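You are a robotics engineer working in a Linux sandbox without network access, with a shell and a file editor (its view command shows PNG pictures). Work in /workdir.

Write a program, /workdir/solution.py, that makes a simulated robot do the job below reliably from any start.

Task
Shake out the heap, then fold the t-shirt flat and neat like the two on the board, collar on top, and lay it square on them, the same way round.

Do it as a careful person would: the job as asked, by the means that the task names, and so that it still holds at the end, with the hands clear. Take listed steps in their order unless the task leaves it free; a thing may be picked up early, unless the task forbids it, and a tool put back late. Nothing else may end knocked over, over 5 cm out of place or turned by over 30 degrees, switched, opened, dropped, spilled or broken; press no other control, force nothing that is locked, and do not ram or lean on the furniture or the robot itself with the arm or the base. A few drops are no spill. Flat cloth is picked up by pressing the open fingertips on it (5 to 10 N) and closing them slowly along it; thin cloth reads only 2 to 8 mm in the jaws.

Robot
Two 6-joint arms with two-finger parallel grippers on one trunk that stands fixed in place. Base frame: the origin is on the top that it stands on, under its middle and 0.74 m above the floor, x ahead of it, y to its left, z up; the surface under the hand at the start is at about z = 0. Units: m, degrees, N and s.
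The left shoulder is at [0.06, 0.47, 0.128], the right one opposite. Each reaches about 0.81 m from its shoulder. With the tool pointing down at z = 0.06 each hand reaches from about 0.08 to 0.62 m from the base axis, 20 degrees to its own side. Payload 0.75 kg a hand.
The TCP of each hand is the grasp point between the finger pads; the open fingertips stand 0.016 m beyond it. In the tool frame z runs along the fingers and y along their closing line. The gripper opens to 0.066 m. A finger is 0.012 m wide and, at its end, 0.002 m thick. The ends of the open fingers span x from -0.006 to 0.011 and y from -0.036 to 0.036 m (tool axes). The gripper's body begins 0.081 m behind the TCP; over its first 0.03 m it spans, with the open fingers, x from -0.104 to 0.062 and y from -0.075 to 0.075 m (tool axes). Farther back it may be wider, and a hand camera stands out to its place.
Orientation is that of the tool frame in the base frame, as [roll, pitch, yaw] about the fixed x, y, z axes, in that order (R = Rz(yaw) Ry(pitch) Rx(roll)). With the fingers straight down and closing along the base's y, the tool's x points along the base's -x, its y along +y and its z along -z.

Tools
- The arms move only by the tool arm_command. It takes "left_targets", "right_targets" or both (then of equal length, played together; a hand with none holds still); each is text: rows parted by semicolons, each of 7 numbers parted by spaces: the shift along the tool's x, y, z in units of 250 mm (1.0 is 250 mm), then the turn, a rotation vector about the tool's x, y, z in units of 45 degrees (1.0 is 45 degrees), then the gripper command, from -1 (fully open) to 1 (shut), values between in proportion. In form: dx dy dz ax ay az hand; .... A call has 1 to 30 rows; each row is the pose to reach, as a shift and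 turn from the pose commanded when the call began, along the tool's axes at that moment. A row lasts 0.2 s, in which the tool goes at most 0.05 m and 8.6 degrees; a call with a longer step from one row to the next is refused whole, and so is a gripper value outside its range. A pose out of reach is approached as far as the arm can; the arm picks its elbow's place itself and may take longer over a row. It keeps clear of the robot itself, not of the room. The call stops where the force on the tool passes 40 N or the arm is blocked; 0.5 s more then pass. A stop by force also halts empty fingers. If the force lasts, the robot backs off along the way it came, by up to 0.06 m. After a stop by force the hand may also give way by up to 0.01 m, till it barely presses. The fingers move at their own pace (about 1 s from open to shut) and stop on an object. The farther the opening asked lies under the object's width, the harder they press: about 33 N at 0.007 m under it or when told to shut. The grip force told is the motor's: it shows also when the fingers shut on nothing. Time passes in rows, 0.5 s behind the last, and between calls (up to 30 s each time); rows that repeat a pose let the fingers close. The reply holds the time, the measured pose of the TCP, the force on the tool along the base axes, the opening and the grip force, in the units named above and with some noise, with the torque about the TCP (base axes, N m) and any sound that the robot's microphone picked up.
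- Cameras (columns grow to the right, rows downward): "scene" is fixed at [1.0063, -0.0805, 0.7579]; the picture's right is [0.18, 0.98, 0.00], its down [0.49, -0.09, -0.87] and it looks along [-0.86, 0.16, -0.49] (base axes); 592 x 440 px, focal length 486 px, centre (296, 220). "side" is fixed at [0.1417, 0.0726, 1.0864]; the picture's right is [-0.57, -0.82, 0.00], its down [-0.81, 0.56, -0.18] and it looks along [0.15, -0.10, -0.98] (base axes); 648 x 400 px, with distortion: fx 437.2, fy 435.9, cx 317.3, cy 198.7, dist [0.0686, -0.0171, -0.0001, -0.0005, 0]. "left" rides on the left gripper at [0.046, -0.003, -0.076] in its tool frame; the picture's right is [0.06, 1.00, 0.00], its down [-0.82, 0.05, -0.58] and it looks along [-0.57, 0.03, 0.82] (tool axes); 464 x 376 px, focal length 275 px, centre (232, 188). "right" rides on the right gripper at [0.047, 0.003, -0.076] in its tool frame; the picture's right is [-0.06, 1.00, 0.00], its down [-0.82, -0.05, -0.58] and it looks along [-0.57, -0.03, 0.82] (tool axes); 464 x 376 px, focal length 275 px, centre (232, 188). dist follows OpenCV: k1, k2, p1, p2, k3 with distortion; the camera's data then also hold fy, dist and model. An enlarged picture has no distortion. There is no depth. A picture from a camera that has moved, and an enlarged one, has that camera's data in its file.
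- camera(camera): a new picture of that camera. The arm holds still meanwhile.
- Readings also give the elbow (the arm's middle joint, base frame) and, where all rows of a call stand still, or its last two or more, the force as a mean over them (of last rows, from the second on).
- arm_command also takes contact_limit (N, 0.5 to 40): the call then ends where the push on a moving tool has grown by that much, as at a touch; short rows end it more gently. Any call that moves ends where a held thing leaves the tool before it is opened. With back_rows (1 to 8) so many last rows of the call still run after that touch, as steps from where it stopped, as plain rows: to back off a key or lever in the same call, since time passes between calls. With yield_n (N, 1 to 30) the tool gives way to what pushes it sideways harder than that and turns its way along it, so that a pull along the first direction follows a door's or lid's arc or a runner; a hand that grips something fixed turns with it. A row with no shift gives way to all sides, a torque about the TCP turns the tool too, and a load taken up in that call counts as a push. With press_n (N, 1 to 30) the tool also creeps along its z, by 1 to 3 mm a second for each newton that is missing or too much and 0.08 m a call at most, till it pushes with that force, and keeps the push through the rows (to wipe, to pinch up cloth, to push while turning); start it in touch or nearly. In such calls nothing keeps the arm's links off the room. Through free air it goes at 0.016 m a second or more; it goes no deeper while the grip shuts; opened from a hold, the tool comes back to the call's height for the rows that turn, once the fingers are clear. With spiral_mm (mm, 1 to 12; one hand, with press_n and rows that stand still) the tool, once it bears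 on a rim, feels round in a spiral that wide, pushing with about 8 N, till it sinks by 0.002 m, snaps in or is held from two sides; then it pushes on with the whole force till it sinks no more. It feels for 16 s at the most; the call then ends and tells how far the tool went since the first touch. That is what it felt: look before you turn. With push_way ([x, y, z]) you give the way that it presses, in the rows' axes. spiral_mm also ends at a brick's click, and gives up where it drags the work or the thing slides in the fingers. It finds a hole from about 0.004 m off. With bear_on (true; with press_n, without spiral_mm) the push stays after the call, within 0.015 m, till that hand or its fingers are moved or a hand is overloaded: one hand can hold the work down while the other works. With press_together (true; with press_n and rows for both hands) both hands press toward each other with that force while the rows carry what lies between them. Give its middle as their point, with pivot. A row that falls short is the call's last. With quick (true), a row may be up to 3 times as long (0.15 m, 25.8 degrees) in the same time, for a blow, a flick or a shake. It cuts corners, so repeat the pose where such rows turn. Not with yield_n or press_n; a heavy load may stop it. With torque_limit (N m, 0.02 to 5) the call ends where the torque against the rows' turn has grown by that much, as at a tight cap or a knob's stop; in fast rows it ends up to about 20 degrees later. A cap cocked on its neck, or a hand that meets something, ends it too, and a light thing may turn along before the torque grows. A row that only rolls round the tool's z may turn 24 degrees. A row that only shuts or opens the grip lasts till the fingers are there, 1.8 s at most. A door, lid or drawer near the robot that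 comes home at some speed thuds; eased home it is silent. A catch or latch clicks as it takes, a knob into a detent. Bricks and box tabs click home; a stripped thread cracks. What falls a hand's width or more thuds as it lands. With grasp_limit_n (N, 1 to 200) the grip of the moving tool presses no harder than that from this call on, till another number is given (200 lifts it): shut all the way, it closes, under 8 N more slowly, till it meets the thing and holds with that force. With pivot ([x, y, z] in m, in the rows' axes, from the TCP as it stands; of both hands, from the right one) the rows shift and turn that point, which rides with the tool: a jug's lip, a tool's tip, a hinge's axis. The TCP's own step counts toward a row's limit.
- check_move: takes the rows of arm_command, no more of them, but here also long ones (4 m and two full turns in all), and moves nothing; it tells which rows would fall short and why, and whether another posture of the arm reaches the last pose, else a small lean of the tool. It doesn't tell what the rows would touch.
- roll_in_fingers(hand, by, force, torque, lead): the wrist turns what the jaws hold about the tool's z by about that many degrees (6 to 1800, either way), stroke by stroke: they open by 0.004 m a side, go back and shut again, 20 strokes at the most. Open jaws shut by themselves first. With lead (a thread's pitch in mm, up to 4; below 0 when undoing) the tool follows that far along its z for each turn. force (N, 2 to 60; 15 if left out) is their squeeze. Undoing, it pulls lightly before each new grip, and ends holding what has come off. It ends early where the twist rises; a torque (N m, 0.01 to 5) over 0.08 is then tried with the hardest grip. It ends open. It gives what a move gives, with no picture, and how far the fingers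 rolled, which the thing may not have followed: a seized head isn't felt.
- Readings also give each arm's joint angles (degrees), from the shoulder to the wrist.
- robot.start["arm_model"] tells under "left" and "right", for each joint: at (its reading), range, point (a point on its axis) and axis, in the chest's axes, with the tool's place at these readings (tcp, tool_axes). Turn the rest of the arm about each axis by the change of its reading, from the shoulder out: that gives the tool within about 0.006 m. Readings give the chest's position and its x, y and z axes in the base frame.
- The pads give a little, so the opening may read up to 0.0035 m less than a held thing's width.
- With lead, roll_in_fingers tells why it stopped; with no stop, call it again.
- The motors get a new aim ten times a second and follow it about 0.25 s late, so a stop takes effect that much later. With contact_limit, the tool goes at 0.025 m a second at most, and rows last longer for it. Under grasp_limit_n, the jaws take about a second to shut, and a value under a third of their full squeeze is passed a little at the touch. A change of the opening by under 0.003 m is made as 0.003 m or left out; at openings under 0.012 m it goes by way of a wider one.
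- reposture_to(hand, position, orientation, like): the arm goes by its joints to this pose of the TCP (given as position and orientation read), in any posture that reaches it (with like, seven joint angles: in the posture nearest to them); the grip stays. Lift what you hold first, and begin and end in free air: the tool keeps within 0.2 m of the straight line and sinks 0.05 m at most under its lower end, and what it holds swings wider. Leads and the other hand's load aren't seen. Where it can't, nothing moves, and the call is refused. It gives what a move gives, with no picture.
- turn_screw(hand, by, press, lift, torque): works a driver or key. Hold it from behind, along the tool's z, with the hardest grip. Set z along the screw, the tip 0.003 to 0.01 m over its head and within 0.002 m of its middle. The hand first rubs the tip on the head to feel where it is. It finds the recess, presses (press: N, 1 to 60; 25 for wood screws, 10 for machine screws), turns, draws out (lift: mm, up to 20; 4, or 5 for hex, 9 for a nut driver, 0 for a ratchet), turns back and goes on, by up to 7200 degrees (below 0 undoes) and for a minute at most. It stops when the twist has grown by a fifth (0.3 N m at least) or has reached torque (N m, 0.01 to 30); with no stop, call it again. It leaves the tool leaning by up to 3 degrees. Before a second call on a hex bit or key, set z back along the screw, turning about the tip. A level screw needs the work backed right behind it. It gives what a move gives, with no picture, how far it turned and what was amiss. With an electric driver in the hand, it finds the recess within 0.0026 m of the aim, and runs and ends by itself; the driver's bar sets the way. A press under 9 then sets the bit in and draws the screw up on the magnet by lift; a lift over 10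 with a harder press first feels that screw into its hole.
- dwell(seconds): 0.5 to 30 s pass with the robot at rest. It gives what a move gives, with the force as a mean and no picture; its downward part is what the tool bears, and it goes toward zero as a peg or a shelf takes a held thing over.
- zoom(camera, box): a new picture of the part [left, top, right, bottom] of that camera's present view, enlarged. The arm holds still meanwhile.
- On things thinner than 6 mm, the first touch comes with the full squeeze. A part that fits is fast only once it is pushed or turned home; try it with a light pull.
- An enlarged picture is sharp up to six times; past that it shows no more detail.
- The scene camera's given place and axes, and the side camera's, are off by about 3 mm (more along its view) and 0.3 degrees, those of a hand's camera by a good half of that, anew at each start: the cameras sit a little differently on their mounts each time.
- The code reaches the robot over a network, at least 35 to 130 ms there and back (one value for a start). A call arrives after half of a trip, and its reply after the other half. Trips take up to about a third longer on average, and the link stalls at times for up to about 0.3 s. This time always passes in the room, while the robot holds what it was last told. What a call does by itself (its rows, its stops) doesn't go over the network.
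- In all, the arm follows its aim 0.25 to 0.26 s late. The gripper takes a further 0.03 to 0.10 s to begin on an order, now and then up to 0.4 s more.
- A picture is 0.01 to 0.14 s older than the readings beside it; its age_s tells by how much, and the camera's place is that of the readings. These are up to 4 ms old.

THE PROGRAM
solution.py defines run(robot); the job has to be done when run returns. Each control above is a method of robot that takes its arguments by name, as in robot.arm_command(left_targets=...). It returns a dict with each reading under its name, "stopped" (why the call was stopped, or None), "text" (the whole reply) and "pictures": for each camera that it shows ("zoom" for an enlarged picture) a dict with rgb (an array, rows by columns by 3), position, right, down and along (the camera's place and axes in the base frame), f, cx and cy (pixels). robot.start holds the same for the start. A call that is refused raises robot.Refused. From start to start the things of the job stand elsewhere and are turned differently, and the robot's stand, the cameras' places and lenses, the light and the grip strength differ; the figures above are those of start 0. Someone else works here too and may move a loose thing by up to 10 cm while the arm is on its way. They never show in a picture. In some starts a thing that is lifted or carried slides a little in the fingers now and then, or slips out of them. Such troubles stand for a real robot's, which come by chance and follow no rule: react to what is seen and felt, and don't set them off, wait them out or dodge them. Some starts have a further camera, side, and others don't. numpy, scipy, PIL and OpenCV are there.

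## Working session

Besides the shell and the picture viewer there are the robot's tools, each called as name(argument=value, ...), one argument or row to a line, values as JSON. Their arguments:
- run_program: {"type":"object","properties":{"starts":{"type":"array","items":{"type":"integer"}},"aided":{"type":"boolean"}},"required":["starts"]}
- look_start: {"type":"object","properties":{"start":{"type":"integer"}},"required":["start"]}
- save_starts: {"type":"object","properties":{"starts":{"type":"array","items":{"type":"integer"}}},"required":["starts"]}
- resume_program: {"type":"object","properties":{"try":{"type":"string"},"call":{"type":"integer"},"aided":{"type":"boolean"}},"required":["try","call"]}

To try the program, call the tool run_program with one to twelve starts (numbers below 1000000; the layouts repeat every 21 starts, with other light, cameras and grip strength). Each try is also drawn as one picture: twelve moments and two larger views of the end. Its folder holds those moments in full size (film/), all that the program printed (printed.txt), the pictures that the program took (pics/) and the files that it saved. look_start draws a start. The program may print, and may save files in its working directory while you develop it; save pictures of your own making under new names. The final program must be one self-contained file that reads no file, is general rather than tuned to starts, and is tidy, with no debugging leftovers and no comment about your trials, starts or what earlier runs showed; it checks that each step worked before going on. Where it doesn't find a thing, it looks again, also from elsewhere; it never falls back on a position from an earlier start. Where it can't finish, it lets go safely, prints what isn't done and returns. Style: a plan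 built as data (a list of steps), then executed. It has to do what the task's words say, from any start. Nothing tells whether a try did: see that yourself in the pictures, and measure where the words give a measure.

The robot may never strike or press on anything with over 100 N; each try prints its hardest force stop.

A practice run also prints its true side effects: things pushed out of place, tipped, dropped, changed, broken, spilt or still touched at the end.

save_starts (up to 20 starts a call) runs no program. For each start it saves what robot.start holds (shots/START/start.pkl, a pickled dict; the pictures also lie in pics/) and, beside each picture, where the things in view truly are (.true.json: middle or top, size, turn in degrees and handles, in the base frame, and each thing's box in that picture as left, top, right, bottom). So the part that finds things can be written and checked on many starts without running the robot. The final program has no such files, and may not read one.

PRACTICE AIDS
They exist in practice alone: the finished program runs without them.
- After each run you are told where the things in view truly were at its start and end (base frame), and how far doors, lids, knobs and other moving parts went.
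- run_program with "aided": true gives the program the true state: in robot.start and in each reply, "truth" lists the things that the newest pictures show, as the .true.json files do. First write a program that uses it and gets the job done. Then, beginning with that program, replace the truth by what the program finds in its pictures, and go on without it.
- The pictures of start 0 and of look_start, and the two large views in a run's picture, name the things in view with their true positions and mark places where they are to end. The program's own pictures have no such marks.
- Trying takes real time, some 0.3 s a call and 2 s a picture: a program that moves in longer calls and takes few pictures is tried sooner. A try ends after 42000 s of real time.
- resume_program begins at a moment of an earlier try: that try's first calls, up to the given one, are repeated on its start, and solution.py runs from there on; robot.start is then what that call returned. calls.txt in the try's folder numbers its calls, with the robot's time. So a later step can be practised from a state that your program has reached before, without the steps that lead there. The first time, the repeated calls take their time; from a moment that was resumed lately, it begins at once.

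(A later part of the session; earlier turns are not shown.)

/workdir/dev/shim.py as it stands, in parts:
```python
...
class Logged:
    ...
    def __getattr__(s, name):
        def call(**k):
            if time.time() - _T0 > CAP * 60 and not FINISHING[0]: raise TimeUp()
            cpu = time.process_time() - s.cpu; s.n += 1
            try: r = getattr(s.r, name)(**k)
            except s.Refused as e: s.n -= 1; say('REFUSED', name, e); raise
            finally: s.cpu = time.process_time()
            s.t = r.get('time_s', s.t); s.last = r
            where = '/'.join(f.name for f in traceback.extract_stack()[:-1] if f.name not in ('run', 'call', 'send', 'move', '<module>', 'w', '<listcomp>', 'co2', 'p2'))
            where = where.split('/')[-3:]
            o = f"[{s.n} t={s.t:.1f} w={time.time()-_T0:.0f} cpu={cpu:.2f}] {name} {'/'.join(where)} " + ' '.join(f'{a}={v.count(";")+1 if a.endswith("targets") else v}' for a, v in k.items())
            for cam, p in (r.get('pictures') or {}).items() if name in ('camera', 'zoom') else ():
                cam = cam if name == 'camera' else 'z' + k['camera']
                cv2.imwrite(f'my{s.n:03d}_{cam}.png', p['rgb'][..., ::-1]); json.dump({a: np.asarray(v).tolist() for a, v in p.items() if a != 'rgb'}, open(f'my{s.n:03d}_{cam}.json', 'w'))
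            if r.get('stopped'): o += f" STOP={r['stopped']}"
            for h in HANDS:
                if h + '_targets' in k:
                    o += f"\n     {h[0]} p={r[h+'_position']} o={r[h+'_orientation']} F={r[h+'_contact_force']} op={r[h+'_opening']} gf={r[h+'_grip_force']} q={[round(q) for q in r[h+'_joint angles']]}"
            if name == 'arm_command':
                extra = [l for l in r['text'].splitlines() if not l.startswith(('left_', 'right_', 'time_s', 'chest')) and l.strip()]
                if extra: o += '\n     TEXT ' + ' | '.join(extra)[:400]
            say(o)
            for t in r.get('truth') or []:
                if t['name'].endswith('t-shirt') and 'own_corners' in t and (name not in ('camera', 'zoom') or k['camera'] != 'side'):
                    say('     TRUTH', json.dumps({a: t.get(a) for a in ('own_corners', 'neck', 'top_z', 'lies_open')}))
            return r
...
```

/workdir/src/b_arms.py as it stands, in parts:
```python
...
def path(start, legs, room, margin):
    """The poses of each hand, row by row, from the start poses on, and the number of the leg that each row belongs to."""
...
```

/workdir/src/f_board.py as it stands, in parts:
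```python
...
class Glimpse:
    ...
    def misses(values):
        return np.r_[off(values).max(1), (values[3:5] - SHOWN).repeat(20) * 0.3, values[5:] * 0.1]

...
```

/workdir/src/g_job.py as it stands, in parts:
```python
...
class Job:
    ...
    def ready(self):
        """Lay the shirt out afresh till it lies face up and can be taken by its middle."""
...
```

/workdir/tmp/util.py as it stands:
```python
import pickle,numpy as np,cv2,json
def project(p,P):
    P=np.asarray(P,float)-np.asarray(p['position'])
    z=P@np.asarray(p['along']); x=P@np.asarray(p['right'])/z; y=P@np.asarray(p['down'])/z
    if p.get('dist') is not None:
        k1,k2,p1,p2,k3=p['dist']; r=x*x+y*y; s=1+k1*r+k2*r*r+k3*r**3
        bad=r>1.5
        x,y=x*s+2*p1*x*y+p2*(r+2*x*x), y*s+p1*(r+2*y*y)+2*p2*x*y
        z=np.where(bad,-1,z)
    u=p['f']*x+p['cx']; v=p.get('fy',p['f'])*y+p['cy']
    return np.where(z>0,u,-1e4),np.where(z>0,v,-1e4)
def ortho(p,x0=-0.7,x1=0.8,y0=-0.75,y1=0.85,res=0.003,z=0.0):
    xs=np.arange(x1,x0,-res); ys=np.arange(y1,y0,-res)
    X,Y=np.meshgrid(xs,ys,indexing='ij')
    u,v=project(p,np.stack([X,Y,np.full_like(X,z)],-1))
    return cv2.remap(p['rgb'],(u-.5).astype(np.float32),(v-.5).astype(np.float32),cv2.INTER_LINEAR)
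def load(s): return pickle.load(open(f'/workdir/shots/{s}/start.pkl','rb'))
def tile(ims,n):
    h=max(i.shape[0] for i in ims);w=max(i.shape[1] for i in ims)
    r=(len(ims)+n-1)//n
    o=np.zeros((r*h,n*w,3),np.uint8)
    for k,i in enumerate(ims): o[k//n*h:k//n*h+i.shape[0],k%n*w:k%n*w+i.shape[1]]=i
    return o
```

run_program(
  starts=[21,22,23,25,26,27,28,29,31,33,36,39],
  aided=true,
)

```text
start 21: the program ran to its end; ended at 402 s after 245 calls; force stops 0; side effects: shirt loose is still touched; picture: runs/016_start21/film.png
truly, at the start (base frame, m): junior t-shirt middle [-0.008, -0.164, 0.035], its own corners (two of the hem, then the upper outer ends) [[-0.068, -0.217, 0.002], [-0.027, -0.151, 0.001], [0.073, -0.221, 0.001], [-0.102, -0.155, 0.003]], the middle of its top edge [0.094, -0.136, 0.002], 17% lying open; shirt tub middle [0.428, -0.277, 0.045], turned 36.0 degrees
truly, at the end (base frame, m): junior t-shirt middle [-0.294, 0.122, 0.061], its own corners (two of the hem, then the upper outer ends) [[-0.228, 0.129, 0.06], [-0.207, 0.123, 0.057], [-0.259, 0.165, 0.069], [-0.285, 0.093, 0.051]], the middle of its top edge [-0.18, 0.201, 0.052], 28% lying open; folded junior t-shirt middle [-0.261, 0.125, 0.04], turned -73.0 degrees; folded junior t-shirt middle [-0.266, 0.128, 0.019], turned -75.0 degrees; shirt board middle [-0.262, 0.128, 0.005], turned -74.0 degrees; shirt tub middle [0.428, -0.277, 0.045], turned 36.0 degrees
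variant {}
t=50 n=33 Could not fold the shirt across: there is no way to take hold of the shirt.
t=136 n=76 Could not fold the shirt across: the shirt does not lie open.
t=142 n=83 Could not shake out the heap: a pinch caught no cloth.
soft: the shirt is not doubled square
soft: the shirt is not doubled square
TIME UP
t=402 calls=245 wall=205 min

start 22: the program ran to its end; ended at 400 s after 229 calls; force stops 0; side effects: shirt board was pushed out of place; picture: runs/016_start22/film.png
truly, at the start (base frame, m): junior t-shirt middle [0.027, -0.199, 0.035], its own corners (two of the hem, then the upper outer ends) [[-0.033, -0.253, 0.002], [0.008, -0.186, 0.001], [0.109, -0.256, 0.001], [-0.067, -0.19, 0.003]], the middle of its top edge [0.13, -0.172, 0.002], 17% lying open; shirt tub middle [0.446, -0.274, 0.045], turned 38.0 degrees
truly, at the end (base frame, m): junior t-shirt middle [-0.023, 0.161, 0.069], its own corners (two of the hem, then the upper outer ends) [[0.051, 0.104, 0.052], [0.043, 0.155, 0.074], [-0.004, 0.193, 0.076], [-0.017, 0.162, 0.051]], the middle of its top edge [0.111, 0.207, 0.057], 23% lying open; shirt tub middle [0.446, -0.274, 0.045], turned 38.0 degrees
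variant {'AGAIN': (0.08, 0.095)}
t=115 n=57 Could not spread the shirt: the shirt does not open.
t=180 n=95 Could not fold the shirt across: the shirt does not lie open.
TIME UP
t=400 calls=229 wall=205 min

start 23: the program ran to its end; ended at 412 s after 236 calls; force stops 0; side effects: shirt board was pushed out of place; shirt pile is still touched; shirt loose is still touched; picture: runs/016_start23/film.png
truly, at the start (base frame, m): junior t-shirt middle [0.027, -0.199, 0.035], its own corners (two of the hem, then the upper outer ends) [[-0.033, -0.253, 0.002], [0.008, -0.186, 0.001], [0.109, -0.256, 0.001], [-0.067, -0.19, 0.003]], the middle of its top edge [0.13, -0.172, 0.002], 17% lying open; shirt tub middle [0.463, -0.283, 0.045], turned 43.0 degrees
truly, at the end (base frame, m): junior t-shirt middle [0.339, 0.121, 0.025], its own corners (two of the hem, then the upper outer ends) [[0.424, 0.244, -0.047], [0.375, -0.014, 0.013], [0.308, -0.021, 0.01], [0.427, 0.256, -0.05]], the middle of its top edge [0.434, 0.039, 0.036], 40% lying open; folded junior t-shirt middle [-0.13, 0.165, 0.032], turned -75.0 degrees; folded junior t-shirt middle [-0.132, 0.166, 0.017], turned -77.0 degrees; shirt board middle [-0.127, 0.165, 0.005], turned -76.0 degrees; shirt tub middle [0.463, -0.283, 0.045], turned 43.0 degrees
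variant {'TURN_HEIGHT': 0.08, 'AGAIN': (0.08, 0.095)}
t=89 n=53 Could not fold the shirt across: the shirt does not lie open.
t=212 n=117 Could not fold the shirt across: the shirt does not lie open.
soft: the shirt is not doubled square
soft: the shirt is not doubled square
t=402 n=229 Could not fold the sides under on the pile: a move was stopped: stopped in row 4 (left hand): the held thing left the tool; the commanded pose is now the measured one.
TIME UP
t=412 calls=236 wall=206 min

start 25: the program ran to its end; ended at 323 s after 184 calls; force stops 0; side effects: none; picture: runs/016_start25/film.png
truly, at the start (base frame, m): junior t-shirt middle [-0.041, -0.155, 0.035], its own corners (two of the hem, then the upper outer ends) [[0.019, -0.101, 0.002], [-0.022, -0.167, 0.001], [-0.123, -0.097, 0.001], [0.053, -0.164, 0.003]], the middle of its top edge [-0.144, -0.182, 0.002], 17% lying open; shirt tub middle [0.355, -0.306, 0.045], turned 42.0 degrees
truly, at the end (base frame, m): junior t-shirt middle [0.231, 0.131, 0.008], its own corners (two of the hem, then the upper outer ends) [[0.064, 0.144, 0.009], [0.237, 0.382, 0.006], [0.367, 0.092, 0.011], [0.222, -0.021, 0.001]], the middle of its top edge [0.367, -0.024, 0.002], 70% lying open; shirt tub middle [0.355, -0.306, 0.045], turned 42.0 degrees; folded junior t-shirt middle [-0.343, 0.148, 0.04], turned -49.0 degrees; folded junior t-shirt middle [-0.347, 0.148, 0.019], turned -51.0 degrees; shirt board middle [-0.343, 0.148, 0.005], turned -50.0 degrees
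variant {'GATHER': 0.015}
t=12 n=9 Could not shake out the heap: a pinch caught no cloth.
t=74 n=45 Could not fold the shirt across: the shirt does not lie open.
t=168 n=95 Could not fold the shirt across: the shirt does not lie open.
t=230 n=134 Could not fold the shirt across: the shirt does not lie open.
TIME UP
t=323 calls=184 wall=205 min

start 26: the program ran to its end; ended at 380 s after 222 calls; force stops 0; side effects: shirt board was pushed out of place; shirt loose is still touched; picture: runs/016_start26/film.png
truly, at the start (base frame, m): junior t-shirt middle [-0.041, -0.155, 0.035], its own corners (two of the hem, then the upper outer ends) [[0.019, -0.101, 0.002], [-0.022, -0.167, 0.001], [-0.123, -0.097, 0.001], [0.053, -0.164, 0.003]], the middle of its top edge [-0.144, -0.182, 0.002], 17% lying open; shirt tub middle [0.37, -0.245, 0.045], turned 48.0 degrees
truly, at the end (base frame, m): junior t-shirt middle [-0.138, 0.161, 0.066], its own corners (two of the hem, then the upper outer ends) [[-0.103, 0.135, 0.052], [-0.071, 0.112, 0.072], [-0.07, 0.151, 0.051], [-0.124, 0.177, 0.051]], the middle of its top edge [-0.004, 0.215, 0.045], 29% lying open; folded junior t-shirt middle [-0.131, 0.158, 0.04], turned -75.0 degrees; folded junior t-shirt middle [-0.136, 0.159, 0.019], turned -76.0 degrees; shirt board middle [-0.128, 0.156, 0.005], turned -76.0 degrees; shirt tub middle [0.37, -0.245, 0.045], turned 48.0 degrees
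variant {'END_Z': 0.035, 'AGAIN': (0.095, 0.08)}
t=11 n=9 Could not shake out the heap: a pinch caught no cloth.
soft: the shirt is not doubled square
TIME UP
t=379 calls=222 wall=206 min

start 27: the program ran to its end; ended at 338 s after 182 calls; force stops 0; side effects: shirt loose is still touched; picture: runs/016_start27/film.png
truly, at the start (base frame, m): junior t-shirt middle [-0.006, -0.19, 0.035], its own corners (two of the hem, then the upper outer ends) [[0.054, -0.136, 0.002], [0.013, -0.203, 0.001], [-0.087, -0.133, 0.001], [0.088, -0.199, 0.003]], the middle of its top edge [-0.108, -0.217, 0.002], 17% lying open; shirt tub middle [0.391, -0.333, 0.045], turned 49.0 degrees
truly, at the end (base frame, m): junior t-shirt middle [0.104, -0.112, 0.021], its own corners (two of the hem, then the upper outer ends) [[0.28, -0.007, 0.002], [0.171, -0.044, 0.023], [-0.034, -0.254, 0.025], [0.159, -0.018, 0.01]], the middle of its top edge [0.065, -0.071, 0.032], 32% lying open; shirt tub middle [0.391, -0.333, 0.045], turned 49.0 degrees
variant {'STRETCH': 0.014}
t=12 n=9 Could not shake out the heap: a pinch caught no cloth.
t=67 n=40 Could not spread the shirt: a pinch caught no cloth.
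t=136 n=77 Could not fold the shirt across: the shirt does not lie open.
t=244 n=129 Could not fold the shirt across: the shirt does not lie open.
t=294 n=157 Could not spread the shirt: a pinch caught no cloth.
TIME UP
t=337 calls=181 wall=206 min

start 28: the program ran to its end; ended at 303 s after 208 calls; force stops 0; side effects: none; picture: runs/016_start28/film.png
truly, at the start (base frame, m): junior t-shirt middle [-0.041, -0.155, 0.035], its own corners (two of the hem, then the upper outer ends) [[0.019, -0.101, 0.002], [-0.022, -0.167, 0.001], [-0.123, -0.097, 0.001], [0.053, -0.164, 0.003]], the middle of its top edge [-0.144, -0.182, 0.002], 17% lying open; shirt tub middle [0.371, -0.277, 0.045], turned 50.0 degrees
truly, at the end (base frame, m): junior t-shirt middle [-0.354, 0.217, 0.072], its own corners (two of the hem, then the upper outer ends) [[-0.27, 0.204, 0.052], [-0.279, 0.253, 0.067], [-0.326, 0.283, 0.06], [-0.332, 0.176, 0.051]], the middle of its top edge [-0.247, 0.304, 0.05], 22% lying open; shirt tub middle [0.371, -0.277, 0.045], turned 50.0 degrees
variant {'TURN_HEIGHT': 0.106, 'AGAIN': (0.07, 0.08)}
t=11 n=9 Could not shake out the heap: a pinch caught no cloth.
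t=110 n=66 Could not fold the shirt across: a pinch caught no cloth.
soft: the shirt is not doubled square
t=253 n=170 Could not fold the sides under on the pile: a pinch caught no cloth.
t=258 n=175 Could not fold the sides under on the pile: the shirt is not seen.
Done.
t=302 calls=208 wall=115 min

start 29: the program ran to its end; ended at 392 s after 229 calls; force stops 0; side effects: none; picture: runs/016_start29/film.png
truly, at the start (base frame, m): junior t-shirt middle [0.027, -0.199, 0.035], its own corners (two of the hem, then the upper outer ends) [[-0.033, -0.253, 0.002], [0.008, -0.186, 0.001], [0.109, -0.256, 0.001], [-0.067, -0.19, 0.003]], the middle of its top edge [0.13, -0.172, 0.002], 17% lying open; shirt tub middle [0.458, -0.271, 0.045], turned 57.0 degrees
truly, at the end (base frame, m): junior t-shirt middle [-0.275, 0.115, 0.065], its own corners (two of the hem, then the upper outer ends) [[-0.209, 0.112, 0.052], [-0.176, 0.106, 0.057], [-0.294, 0.164, 0.078], [-0.255, 0.129, 0.053]], the middle of its top edge [-0.166, 0.197, 0.047], 28% lying open; folded junior t-shirt middle [-0.265, 0.114, 0.04], turned -51.0 degrees; folded junior t-shirt middle [-0.27, 0.114, 0.019], turned -52.0 degrees; shirt board middle [-0.266, 0.114, 0.005], turned -51.0 degrees; shirt tub middle [0.458, -0.271, 0.045], turned 57.0 degrees
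variant {'SIDE_DROP': 0.03}
t=34 n=18 Could not shake out the heap: the cloth slipped out.
t=148 n=74 Could not spread the shirt: the shirt does not open.
soft: the shirt is not doubled square
TIME UP
t=392 calls=229 wall=205 min

start 31: the program ran to its end; ended at 318 s after 198 calls; force stops 0; side effects: none; picture: runs/016_start31/film.png
truly, at the start (base frame, m): junior t-shirt middle [-0.041, -0.155, 0.035], its own corners (two of the hem, then the upper outer ends) [[0.019, -0.101, 0.002], [-0.022, -0.167, 0.001], [-0.123, -0.097, 0.001], [0.053, -0.164, 0.003]], the middle of its top edge [-0.144, -0.182, 0.002], 17% lying open; shirt tub middle [0.382, -0.238, 0.045], turned 52.0 degrees
truly, at the end (base frame, m): junior t-shirt middle [-0.297, 0.203, 0.063], its own corners (two of the hem, then the upper outer ends) [[-0.32, 0.086, 0.042], [-0.409, 0.22, 0.011], [-0.197, 0.207, 0.051], [-0.238, 0.219, 0.051]], the middle of its top edge [-0.247, 0.271, 0.059], 27% lying open; shirt tub middle [0.382, -0.238, 0.045], turned 52.0 degrees
variant {'AGAIN': (0.095, 0.095)}
t=266 n=158 Could not fold the sides under on the pile: a pinch caught no cloth.
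t=271 n=163 Could not fold the sides under on the pile: the shirt is not seen.
Done.
t=318 calls=198 wall=121 min

start 33: the program ran to its end; ended at 335 s after 166 calls; force stops 0; side effects: shirt loose is still touched; picture: runs/016_start33/film.png
truly, at the start (base frame, m): junior t-shirt middle [-0.041, -0.155, 0.035], its own corners (two of the hem, then the upper outer ends) [[0.019, -0.101, 0.002], [-0.022, -0.167, 0.001], [-0.123, -0.097, 0.001], [0.053, -0.164, 0.003]], the middle of its top edge [-0.144, -0.182, 0.002], 17% lying open; shirt tub middle [0.362, -0.221, 0.045], turned 54.0 degrees
truly, at the end (base frame, m): junior t-shirt middle [0.194, 0.126, 0.007], its own corners (two of the hem, then the upper outer ends) [[0.205, 0.417, 0.005], [-0.065, 0.259, 0.002], [0.168, -0.01, 0.01], [0.317, 0.06, 0.005]], the middle of its top edge [0.319, -0.046, 0.005], 78% lying open; shirt tub middle [0.362, -0.221, 0.045], turned 54.0 degrees
variant {'STRETCH': 0, 'AGAIN': (0.08, 0.08)}
t=126 n=58 Could not spread the shirt: the shirt does not open.
t=228 n=113 Could not fold the shirt across: there is no way to take hold of the shirt.
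TIME UP
t=335 calls=166 wall=206 min

start 36: the program ran to its end; ended at 343 s after 183 calls; force stops 0; side effects: shirt loose is still touched; picture: runs/016_start36/film.png
truly, at the start (base frame, m): junior t-shirt middle [0.027, -0.199, 0.035], its own corners (two of the hem, then the upper outer ends) [[-0.033, -0.253, 0.002], [0.008, -0.186, 0.001], [0.109, -0.256, 0.001], [-0.067, -0.19, 0.003]], the middle of its top edge [0.13, -0.172, 0.002], 17% lying open; shirt tub middle [0.475, -0.32, 0.045], turned 38.0 degrees
truly, at the end (base frame, m): junior t-shirt middle [0.106, -0.105, 0.305], its own corners (two of the hem, then the upper outer ends) [[-0.01, 0.104, 0.444], [-0.026, 0.09, 0.145], [0.136, -0.212, 0.058], [0.206, -0.138, 0.412]], the middle of its top edge [0.146, -0.271, 0.31], 17% lying open
variant {'BACK': ((-0.04, 0.14), (0.02, 0.08)), 'AGAIN': (0.08, 0.08)}
t=95 n=50 Could not fold the shirt across: there is no room for the hands.
t=162 n=87 Could not fold the shirt across: the shirt does not lie open.
t=213 n=118 Could not fold the shirt across: there is no way to take hold of the shirt.
TIME UP
t=342 calls=183 wall=207 min

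start 39: the program ran to its end; ended at 321 s after 188 calls; force stops 0; side effects: shirt board was pushed out of place; picture: runs/016_start39/film.png
truly, at the start (base frame, m): junior t-shirt middle [-0.041, -0.155, 0.035], its own corners (two of the hem, then the upper outer ends) [[0.019, -0.101, 0.002], [-0.022, -0.167, 0.001], [-0.123, -0.097, 0.001], [0.053, -0.164, 0.003]], the middle of its top edge [-0.144, -0.182, 0.002], 17% lying open; shirt tub middle [0.341, -0.228, 0.045], turned 42.0 degrees
truly, at the end (base frame, m): junior t-shirt middle [-0.289, 0.218, 0.053], its own corners (two of the hem, then the upper outer ends) [[-0.353, 0.074, 0.002], [-0.431, 0.308, 0.01], [-0.263, 0.269, 0.056], [-0.206, 0.218, 0.053]], the middle of its top edge [-0.192, 0.346, 0.052], 30% lying open; shirt tub middle [0.341, -0.228, 0.045], turned 42.0 degrees
variant {'FAR_END': 0.12}
t=39 n=23 Could not spread the shirt: a pinch caught no cloth.
Done.
t=320 calls=187 wall=136 min
```

```bash
cd /workdir
cat tmp/rv.py; cat tmp/z.py; ls runs/016_start28 | grep png | tr '\n' ' '
```

```text
"""rv.py RUN [lo hi] [PX=..] : top views of every side picture and scene snaps, labelled by call number"""
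import sys,glob,os,re,json
from util import *
def pic(f):
    d=json.load(open(f[:-4]+'.json')); d['rgb']=cv2.imread(f)[...,::-1].copy(); return d
def calls(run):
    """[(n, camera, where, t, file)]"""
    out=[]
    for l in open(f'/workdir/runs/{run}/log.txt'):
        m=re.match(r'\[(\d+) t=([\d.]+) .*?\] camera (\S*) camera=(\w+)',l)
        if m: out.append((int(m[1]),m[4],m[3],float(m[2])))
    fs=sorted(f for f in glob.glob(f'/workdir/runs/{run}/pics/*.png') if not os.path.basename(f).startswith('000'))
    fs.sort(key=lambda f:int(os.path.basename(f).split('_')[0]))
    assert len(fs)==len(out),(len(fs),len(out))
    return [(*o,f) for o,f in zip(out,fs)]
def top(f,c=(.15,.08),w=.7,px=220,z=.005):
    return ortho(pic(f),c[0]-w/2,c[0]+w/2,c[1]-w/2,c[1]+w/2,w/px,z)[:px,:px]
def side_view(f,px):
    p=pic(f); u,v=project(p,np.array([[.2,.08,.27]])); d=np.linalg.norm(np.array(p['position'])-[.2,.08,.27]); h=p['f']*.45/d
    M=np.array([[px/2/h,0,px/2-u[0]*px/2/h],[0,px/2/h,px/2-v[0]*px/2/h]]); return cv2.warpAffine(p['rgb'],M,(px,px),flags=cv2.INTER_AREA)
def sheet(run,lo=0,hi=999,px=200,moved=False,snaps=True,c=(.15,.08),w=.7):
    ims=[]; C=calls(run); last=None
    for i,(n,cam,where,t,f) in enumerate(C):
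        if not lo<=n<=hi: continue
        if cam=='side' and (moved or 'has_moved' not in where):
            if last and n-last==2: last=n; continue
            last=n; a=top(f,c,w,px); b=top(C[i+1][4],c,w,px) if i+1<len(C) and C[i+1][1]=='scene' else a
            a=np.where(a.sum(2,keepdims=True)>0,a,b)
        elif cam=='scene' and 'snap' in where and snaps: a=side_view(f,px)
        else: continue
        a=a.copy(); cv2.putText(a,f"{run.split('start')[1]}:{n} {where.split('/')[0][-9:]} {t:.0f}",(2,11),0,.38,(255,255,0),1); ims.append(a)
    return ims
if __name__=='__main__':
    kw={}; runs=[]; ncol=8
    for a in sys.argv[1:]:
        if '=' in a: k,v=a.split('='); kw[k]=eval(v)
        else: runs.append(a)
    ncol=kw.pop('n',8); ims=[]
    for r in runs:
        r,*rg=r.split(':'); r=r.replace('/','_start'); k=dict(kw)
        if rg: k['lo'],k['hi']=map(int,rg)
        ims+=sheet(r,**k)
        while len(ims)%ncol: ims.append(np.zeros((1,1,3),np.uint8))
    cv2.imwrite('/workdir/tmp/o.png',tile(ims,ncol)[...,::-1]); print(len(ims))
"""z.py run:call[,call] ... [w=.. px=.. c=(..) n=..] zoomed top views (side) or raw crops (scene)"""
from rv import *
kw=dict(w=.55,px=380,c=(.17,.06),n=5); ims=[]
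items=[a for a in sys.argv[1:] if '=' not in a]
for a in sys.argv[1:]:
    if '=' in a: k,v=a.split('='); kw[k]=eval(v)
for a in items:
    r,ns=a.split(':'); r=r.replace('/','_start'); C={c[0]:c for c in calls(r)}
    for n in map(int,ns.split(',')):
        _,cam,where,t,f=C[n]
        if cam=='side': im=top(f,kw['c'],kw['w'],kw['px'])
        elif cam=='scene':
            p=pic(f); P=np.array([*kw['c'],kw.get('z',.05)]); u,v=project(p,P[None]); h=p['f']*kw['w']/2/np.linalg.norm(np.array(p['position'])-P); px=kw['px']
            im=cv2.warpAffine(p['rgb'],np.array([[px/2/h,0,px/2-u[0]*px/2/h],[0,px/2/h,px/2-v[0]*px/2/h]]),(px,px),flags=cv2.INTER_CUBIC)
        else: im=cv2.resize(pic(f)['rgb'],(kw['px'],int(kw['px']*.81)))
        im=(255*(im/255.)**kw.get('g',.75)).astype('u1').copy(); cv2.putText(im,f"{r.split('start')[1]}:{n} {t:.0f}",(2,14),0,.5,(255,255,0),1); ims.append(im)
cv2.imwrite('/workdir/tmp/o.png',tile(ims,kw['n'])[...,::-1])
film.png my002_side.png my003_scene.png my004_side.png my005_scene.png my007_side.png my008_scene.png my010_scene.png my012_side.png my013_scene.png my015_side.png my016_scene.png my019_scene.png my021_side.png my022_scene.png my028_scene.png my030_side.png my031_scene.png my035_scene.png my037_side.png my038_scene.png my041_side.png my042_scene.png my044_side.png my045_scene.png my048_scene.png my051_side.png my052_scene.png my054_side.png my055_scene.png my058_scene.png my061_side.png my062_scene.png my064_side.png my065_scene.png my067_scene.png my069_side.png my070_scene.png my072_side.png my073_scene.png my076_zscene.png my079_zscene.png my081_side.png my082_scene.png my083_zside.png my085_left.png my087_left.png my089_side.png my090_scene.png my097_side.png my098_scene.png my104_side.png my105_scene.png my111_side.png my112_scene.png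 my118_side.png my119_scene.png my125_side.png my126_scene.png my127_side.png my128_scene.png my129_zside.png my132_side.png my133_scene.png my136_zscene.png my139_zscene.png my142_zscene.png my145_side.png my146_scene.png my147_zside.png my148_zscene.png my150_left.png my154_zscene.png my157_zscene.png my160_zscene.png my163_side.png my164_scene.png my165_zside.png my166_zscene.png my168_left.png my171_scene.png my174_side.png my175_scene.png my176_scene.png my182_side.png my183_scene.png my191_side.png my192_scene.png my200_side.png my201_scene.png my202_zside.png my203_zscene.png my205_left.png my207_scene.png my208_side.png 
```

```bash
cd /workdir; cat > tmp/v.py <<'E'
"""v.py 016/28:lo-hi[,n..] ... [cams=side,zside] [px= n= w= c= z=]  : pictures of a run (myNNN files); side/zside as top views"""
import sys,glob,os,re,json
from util import *
def pic(f):
    d=json.load(open(f[:-4]+'.json')); d['rgb']=cv2.imread(f)[...,::-1].copy(); return d
def calls(run):
    W={}
    for l in open(f'/workdir/runs/{run}/log.txt'):
        m=re.match(r'\[(\d+) t=([\d.]+) .*?\] (?:camera|zoom) (\S*) ',l)
        if m: W[int(m[1])]=(m[3],float(m[2]))
    out=[]
    for f in sorted(glob.glob(f'/workdir/runs/{run}/my*.png')):
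        n,cam=os.path.basename(f)[2:-4].split('_'); out.append((int(n),cam,*W.get(int(n),('',0)),f))
    return out
def top(f,c,w,px,z=.005): return ortho(pic(f),c[0]-w/2,c[0]+w/2,c[1]-w/2,c[1]+w/2,w/px,z)[:px,:px]
def crop(f,P,w,px):
    p=pic(f); P=np.array(P); u,v=project(p,P[None]); h=p['f']*w/2/np.linalg.norm(np.array(p['position'])-P)
    return cv2.warpAffine(p['rgb'],np.array([[px/2/h,0,px/2-u[0]*px/2/h],[0,px/2/h,px/2-v[0]*px/2/h]]),(px,px),flags=cv2.INTER_CUBIC)
def fit(a,px):
    k=px/max(a.shape[:2]); a=cv2.resize(a,None,fx=k,fy=k,interpolation=cv2.INTER_AREA); o=np.zeros((px,px,3),'u1'); o[:a.shape[0],:a.shape[1]]=a[:px,:px]; return o
if __name__=='__main__':
    kw=dict(px=220,n=8,w=.7,c=(.15,.08),z=.005,g=.8,raw=0,row=1); ims=[]; cams=None
    for a in sys.argv[1:]:
        if a.startswith('cams='): cams=a[5:].split(',')
        elif '=' in a: k,v=a.split('='); kw[k]=eval(v)
    px=kw['px']
    for a in [a for a in sys.argv[1:] if '=' not in a]:
        r,*ns=a.split(':'); r=r.replace('/','_start'); want=set(); exact=set()
        for x in (ns[0].split(',') if ns else ['0-999']):
            if '-' in x: lo,hi=map(int,x.split('-')); want|=set(range(lo,hi+1))
            else: exact.add(int(x))
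        C=calls(r)
        for i,(n,cam,where,t,f) in enumerate(C):
            if n not in exact:
                if n not in want: continue
                if cams:
                    if ('snap' if cam=='scene' and 'snap' in where else cam) not in cams or 'has_moved' in where: continue
                elif 'has_moved' in where or (cam=='scene' and 'snap' not in where): continue
            if cam=='side' and not kw['raw']:
                im=top(f,kw['c'],kw['w'],px,kw['z'])
                if i+1<len(C) and C[i+1][1]=='scene': im=np.where(im.sum(2,keepdims=True)>0,im,top(C[i+1][4],kw['c'],kw['w'],px,kw['z']))
            elif cam=='scene' and not kw['raw']: im=crop(f,[.2,.08,.27],.9,px) if 'snap' in where else crop(f,[*kw['c'],kw['z']],kw['w'],px)
            else: im=fit(pic(f)['rgb'],px)
            im=(255*(im/255.)**kw['g']).astype('u1').copy(); cv2.putText(im,f"{r.split('start')[1]}:{n} {where.split('/')[0][-9:]} {t:.0f}",(2,11),0,.38,(0,255,255),1); ims.append(im)
        while kw['row'] and len(ims)%kw['n']: ims.append(np.zeros((1,1,3),np.uint8))
    cv2.imwrite('/workdir/tmp/o.png',tile(ims,kw['n'])[...,::-1]); print(len(ims))
E
cd tmp; for s in 21 22 23 26 28 29 31 39; do echo $s $(ls ../runs/016_start$s | grep "_z.*png" | sed 's/my//;s/.png//;s/_zscene/c/;s/_zside/S/' | tr '\n' ' '); done; python v.py 016/28:76,79,83,136,139,142,147,148,150,154,157,160,165,166,168 px=380 n=5
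```

```text
21 143c 146c 150S 188S 195c 198c 201c 205S 206c
22 158c 161c 165S 213S 220c 223c 226c
23 170c 173c 177S 223S
26 124c 127c 131S 171S 178c 181c 184c 188S 189c 195c 198c 201c 206S 207c
28 076c 079c 083S 129S 136c 139c 142c 147S 148c 154c 157c 160c 165S 166c 202S 203c
29 131c 134c 138S 184S 191c 194c 197c 201S 202c
31 084c 087c 091S 136S 143c 146c 149c 153S 154c 192S 193c
39 096c 099c 103S 135S 142c 145c 148c 152S 153c 181S 182c
15
```

View /workdir/tmp/o.png

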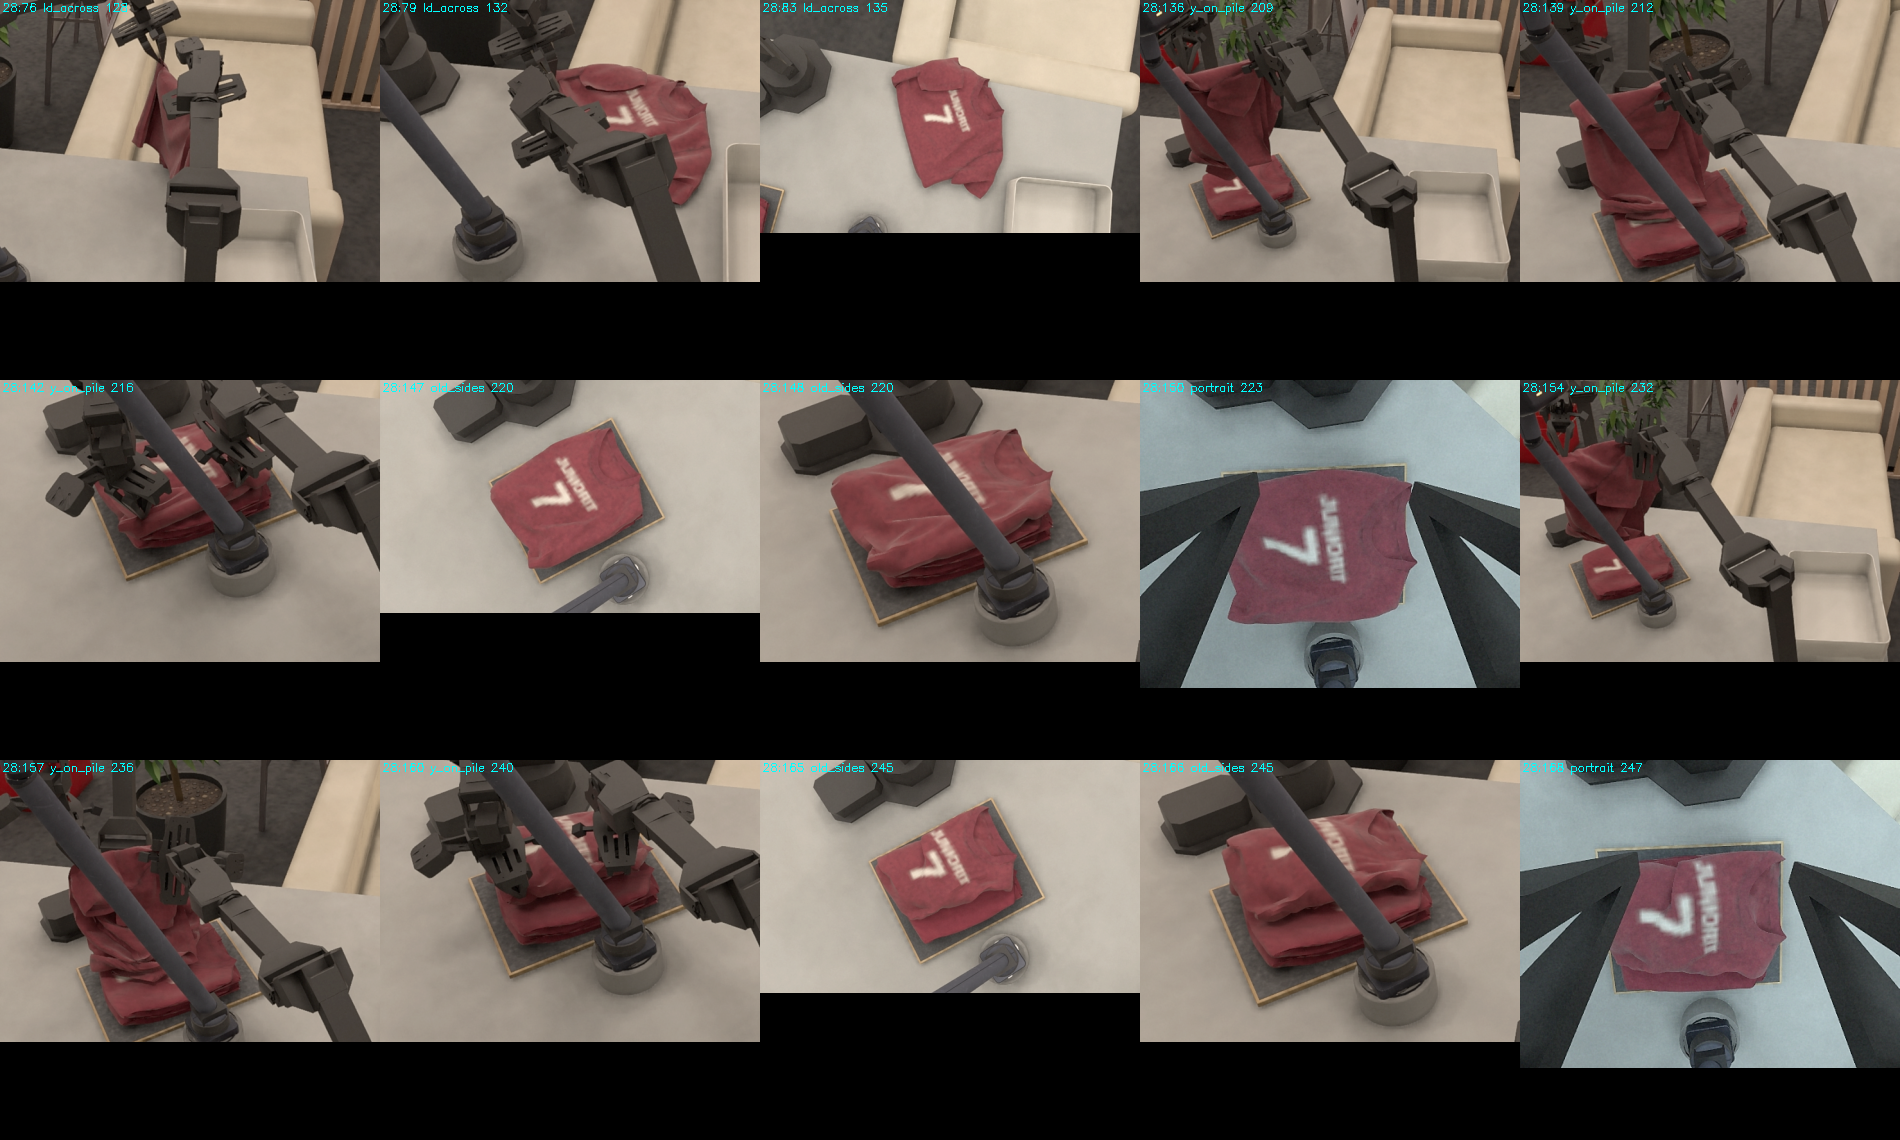

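```bash
cd /workdir/tmp; cat > res.py <<'E'
"""res.py RUN lanes : result pictures in the pile's true frame (collar up), outline of the pile and +-2.5cm"""
from v import *
import ast
def events(run):
    L=open(f'/workdir/runs/{run}/log.txt').read().splitlines(); n=0; out=[]; cur=None
    for l in L:
        m=re.match(r'\[(\d+) ',l)
        if m: n=int(m[1]); cur=None
        if l.startswith('  NOW'):
            if cur is None: cur=[]; out.append((n,cur))
            cur.append(ast.literal_eval(l[6:]))
    return out
def piles(run):
    return [(int(m[1]),np.array(eval(m[2])),float(m[3])) for m in re.finditer(r'PILE n=(\d+) (\[.*?\]) (-?[\d.]+)',open(f'/workdir/runs/{run}/log.txt').read())]
def inframe(f,o,ang,z,px=300,w=.36):
    p=pic(f); a=np.radians(ang); T=np.array([np.cos(a),np.sin(a)]); S=np.array([T[1],-T[0]])
    g=(np.arange(px)+.5)/px*w-w/2; s,t=np.meshgrid(g,-g); P=o+s[...,None]*S+t[...,None]*T
    u,v=project(p,np.concatenate([P,np.full((px,px,1),z)],-1).reshape(-1,3))
    im=cv2.remap(p['rgb'],(u-.5).reshape(px,px).astype('f4'),(v-.5).reshape(px,px).astype('f4'),cv2.INTER_CUBIC)
    return (255*(im/255.)**.8).astype('u1'),lambda q:(int(round(px/2+(np.array(q[:2])-o)@S/w*px)),int(round(px/2-(np.array(q[:2])-o)@T/w*px))),(S,T)
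if __name__=='__main__':
    ims=[]; px=int(os.environ.get('PX',300))
    for s in sys.argv[2:]:
        run=f'{sys.argv[1]}_start{s}'; C=calls(run)
        for n,T in events(run):
            F=sorted([t for t in T if t['name'].startswith('folded')],key=lambda t:-t['centre'][2]); sh=[t for t in T if 'own_corners' in t]
            if F: o,ang=np.array(F[0]['centre'][:2]),F[0]['yaw']+90
            else: _,o,ang=[p for p in piles(run) if p[0]<=n][-1]
            for cam in os.environ.get('CAMS','zside').split(','):
                c=[c for c in C if c[1]==cam and n-6<=c[0]<=n]
                if not c: continue
                im,to,(S,Tt)=inframe(c[-1][4],o,ang,.062,px)
                for m,col in((0,(0,255,0)),(.025,(255,255,0))):
                    cv2.rectangle(im,to(o-S*(.1075+m)+Tt*(.122+m)),to(o+S*(.1075+m)-Tt*(.122+m)),col,1)
                if sh:
                    for q in sh[0]['own_corners']: cv2.circle(im,to(q),3,(0,255,255),1)
                    cv2.circle(im,to(sh[0]['neck']),3,(255,255,255),-1)
                cv2.putText(im,f"{s}:{n} {'T' if F else 'fit'} top={sh[0].get('top_z') if sh else ''}",(2,11),0,.4,(0,0,255),1); ims.append(im)
    cv2.imwrite('o.png',tile(ims,int(os.environ.get('N',6)))[...,::-1])
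E
python res.py 016 21 26 28 29 31 39; grep -h "NOW" ../runs/016_start28/log.txt | head -5 | cut -c1-600
```

```text
  NOW {'name': 'junior t-shirt', 'centre': [-0.01, 0.19, 0.064], 'corners': [[0.106, 0.088, 0.066], [0.144, 0.264, 0.066], [-0.116, 0.285, 0.074], [-0.136, 0.118, 0.069]], 'top_z': 0.097, 'own_corners': [[0.054, 0.158, 0.052], [0.05, 0.124, 0.062], [0.029, 0.189, 0.068], [0.0, 0.171, 0.051]], 'lies_open': 0.3, 'neck': [0.135, 0.209, 0.052]}
  NOW {'name': 'folded junior t-shirt', 'centre': [0.007, 0.19, 0.04], 'size': [0.215, 0.244, 0.021], 'yaw': -96.0, 'tilt': 0, 'foot_top_z': [0.03, 0.05]}
  NOW {'name': 'folded junior t-shirt', 'centre': [0.004, 0.194, 0.019], 'size': [0.215, 0.244, 0.021], 'yaw': -97.0, 'tilt': 0, 'foot_top_z': [0.009, 0.03]}
  NOW {'name': 'shirt board', 'centre': [0.005, 0.191, 0.005], 'size': [0.24, 0.29, 0.009], 'yaw': -96.0, 'tilt': 0, 'foot_top_z': [0.0, 0.009]}
  NOW {'name': 'shirt tub', 'centre': [0.371, -0.277, 0.045], 'size': [0.31, 0.235, 0.09], 'yaw': 50.0, 'tilt': 0, 'foot_top_z': [0.0, 0.09]}
```

View /workdir/tmp/o.png

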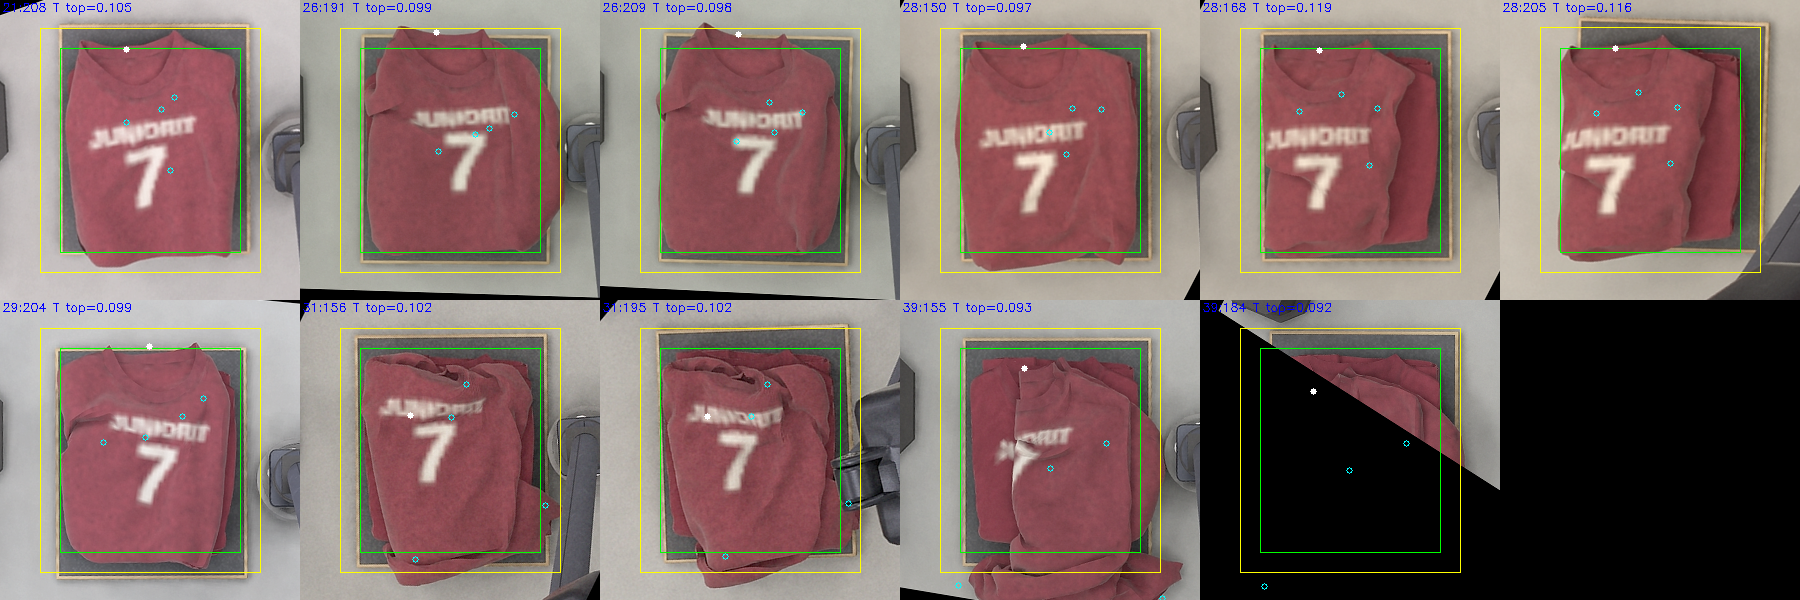

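```bash
cd /workdir/tmp; for s in 31 39; do grep -n "SHIRT\|BORDERS\|PIECE\|==\|SOFT" ../runs/016_start$s/log.txt | cut -d: -f2- | cut -c1-170 | tail -16; done; python v.py 016/31:0-92,136,143,146,149 016/39:0-104,135,142,145,148 px=190 n=10 cams=side,zscene
```

```text
  SHIRT n=78 o=[0.229, 0.133] a=-53.0 up=True shown=1.02 lack=0.00 cov=1.00 stray=0.00 open=True
  BORDERS n=78 axis=1 [[-0.223, -0.222], [0.222, 0.222]]
  BORDERS n=78 axis=0 [[-0.148, -0.148, -0.147], [0.167, 0.166, 0.165]]
  SHIRT n=90 o=[0.342, 0.246] a=-60.0 up=True shown=0.71 lack=0.05 cov=0.68 stray=0.00 open=False
  BORDERS n=90 axis=1 [[-0.017, -0.063, -0.052, -0.034], [0.167, 0.208, 0.207, 0.201]]
  BORDERS n=90 axis=1 [[-0.017, -0.052], [0.167, 0.207]]
  PIECE [0.315, 0.293] -57.5 length=0.242
== fetch the board t=167 n=91
== fold the sides under on the pile t=226 n=133
  SHIRT n=135 o=[0.325, 0.253] a=-41.5 up=True shown=0.73 lack=0.02 cov=0.72 stray=0.00 open=False
  BORDERS n=135 axis=1 [[-0.039, -0.047, -0.052, -0.056], [0.155, 0.194, 0.217, 0.19]]
  BORDERS n=135 axis=1 [[-0.039, -0.052], [0.155, 0.217]]
  PIECE [0.29, 0.283] -43.8 length=0.233
== relay 0.095
== fold the sides under on the pile t=266 n=159
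== put the board back t=271 n=164
  BORDERS n=80 axis=1 [[-0.207, -0.209], [0.174, 0.209]]
  BORDERS n=80 axis=0 [[-0.172, -0.171, -0.171], [0.167, 0.166, 0.166]]
  SHIRT n=90 o=[0.208, 0.142] a=-52.0 up=True shown=1.06 lack=0.02 cov=0.98 stray=0.00 open=True
  BORDERS n=90 axis=1 [[-0.219, -0.221], [0.191, 0.226]]
  BORDERS n=90 axis=0 [[-0.146, -0.147, -0.148], [0.169, 0.167, 0.166]]
  SHIRT n=102 o=[0.32, 0.188] a=-37.0 up=True shown=0.74 lack=0.05 cov=0.73 stray=0.00 open=True
  BORDERS n=102 axis=1 [[-0.05, -0.055, -0.059, -0.06], [0.204, 0.202, 0.203, 0.17]]
  BORDERS n=102 axis=1 [[-0.05, -0.059], [0.204, 0.203]]
  PIECE [0.276, 0.221] -38.6 length=0.258
== fetch the board t=199 n=103
== fold the sides under on the pile t=242 n=132
  SHIRT n=134 o=[0.319, 0.178] a=-34.6 up=True shown=0.77 lack=0.06 cov=0.73 stray=0.00 open=True
  BORDERS n=134 axis=1 [[-0.053, -0.062, -0.065, -0.072], [0.201, 0.197, 0.196, 0.159]]
  BORDERS n=134 axis=1 [[-0.053, -0.065], [0.201, 0.196]]
  PIECE [0.269, 0.213] -37.3 length=0.259
== put the board back t=275 n=155
40
```

View /workdir/tmp/o.png

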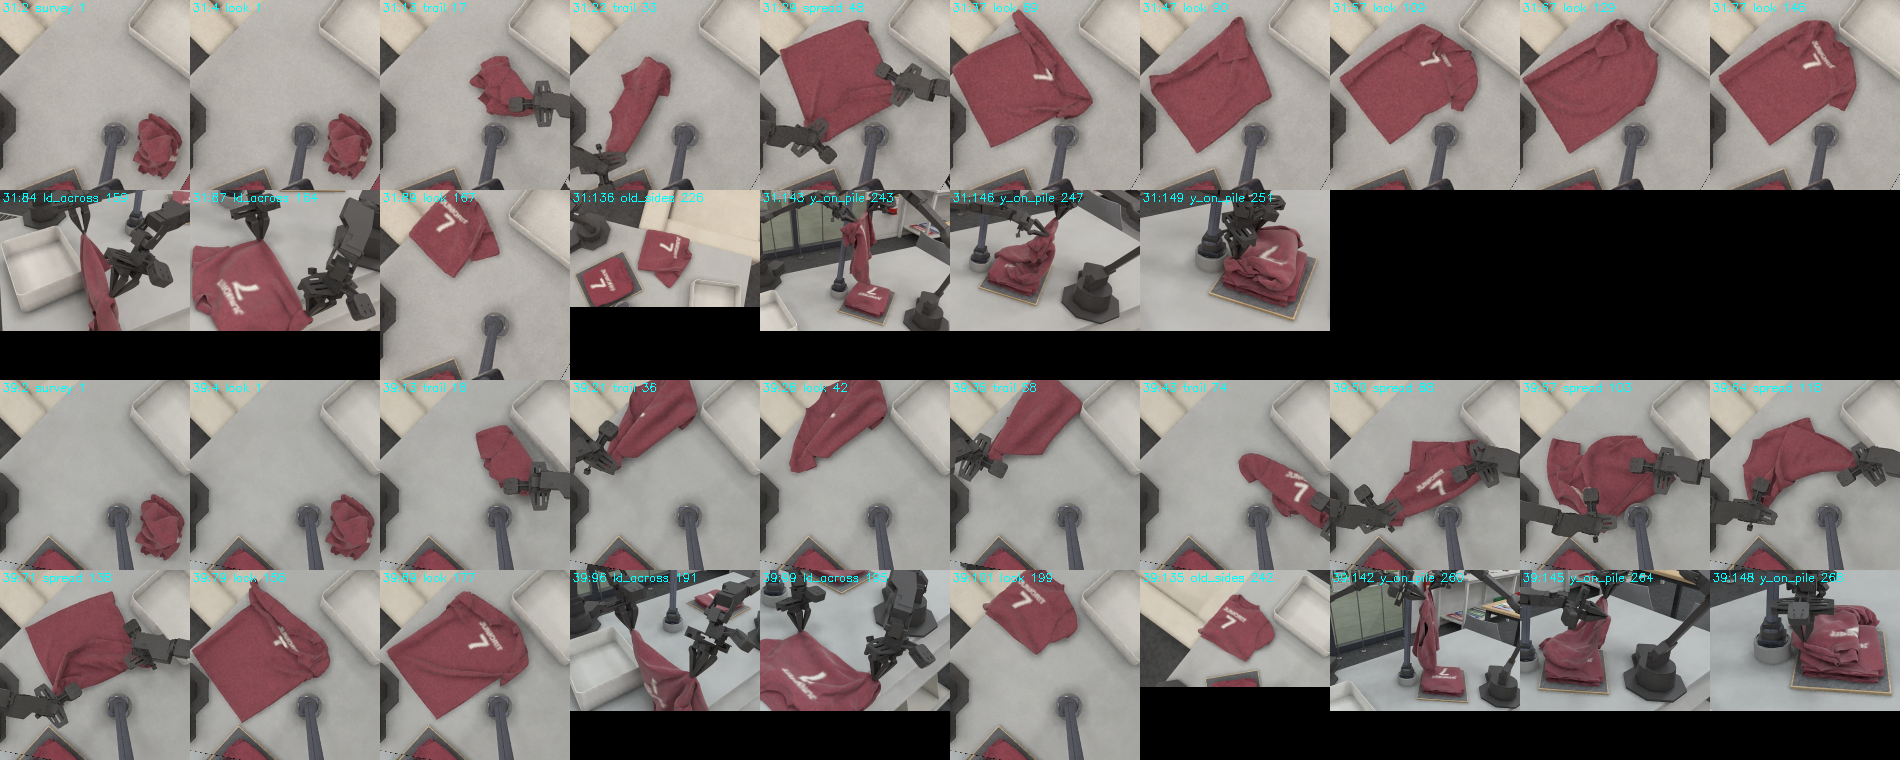

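```bash
cd /workdir/tmp; python v.py 016/21:5-150 016/22:5-165 016/23:5-177 016/25:5-190 px=160 n=12 cams=side
```

```text
108
```

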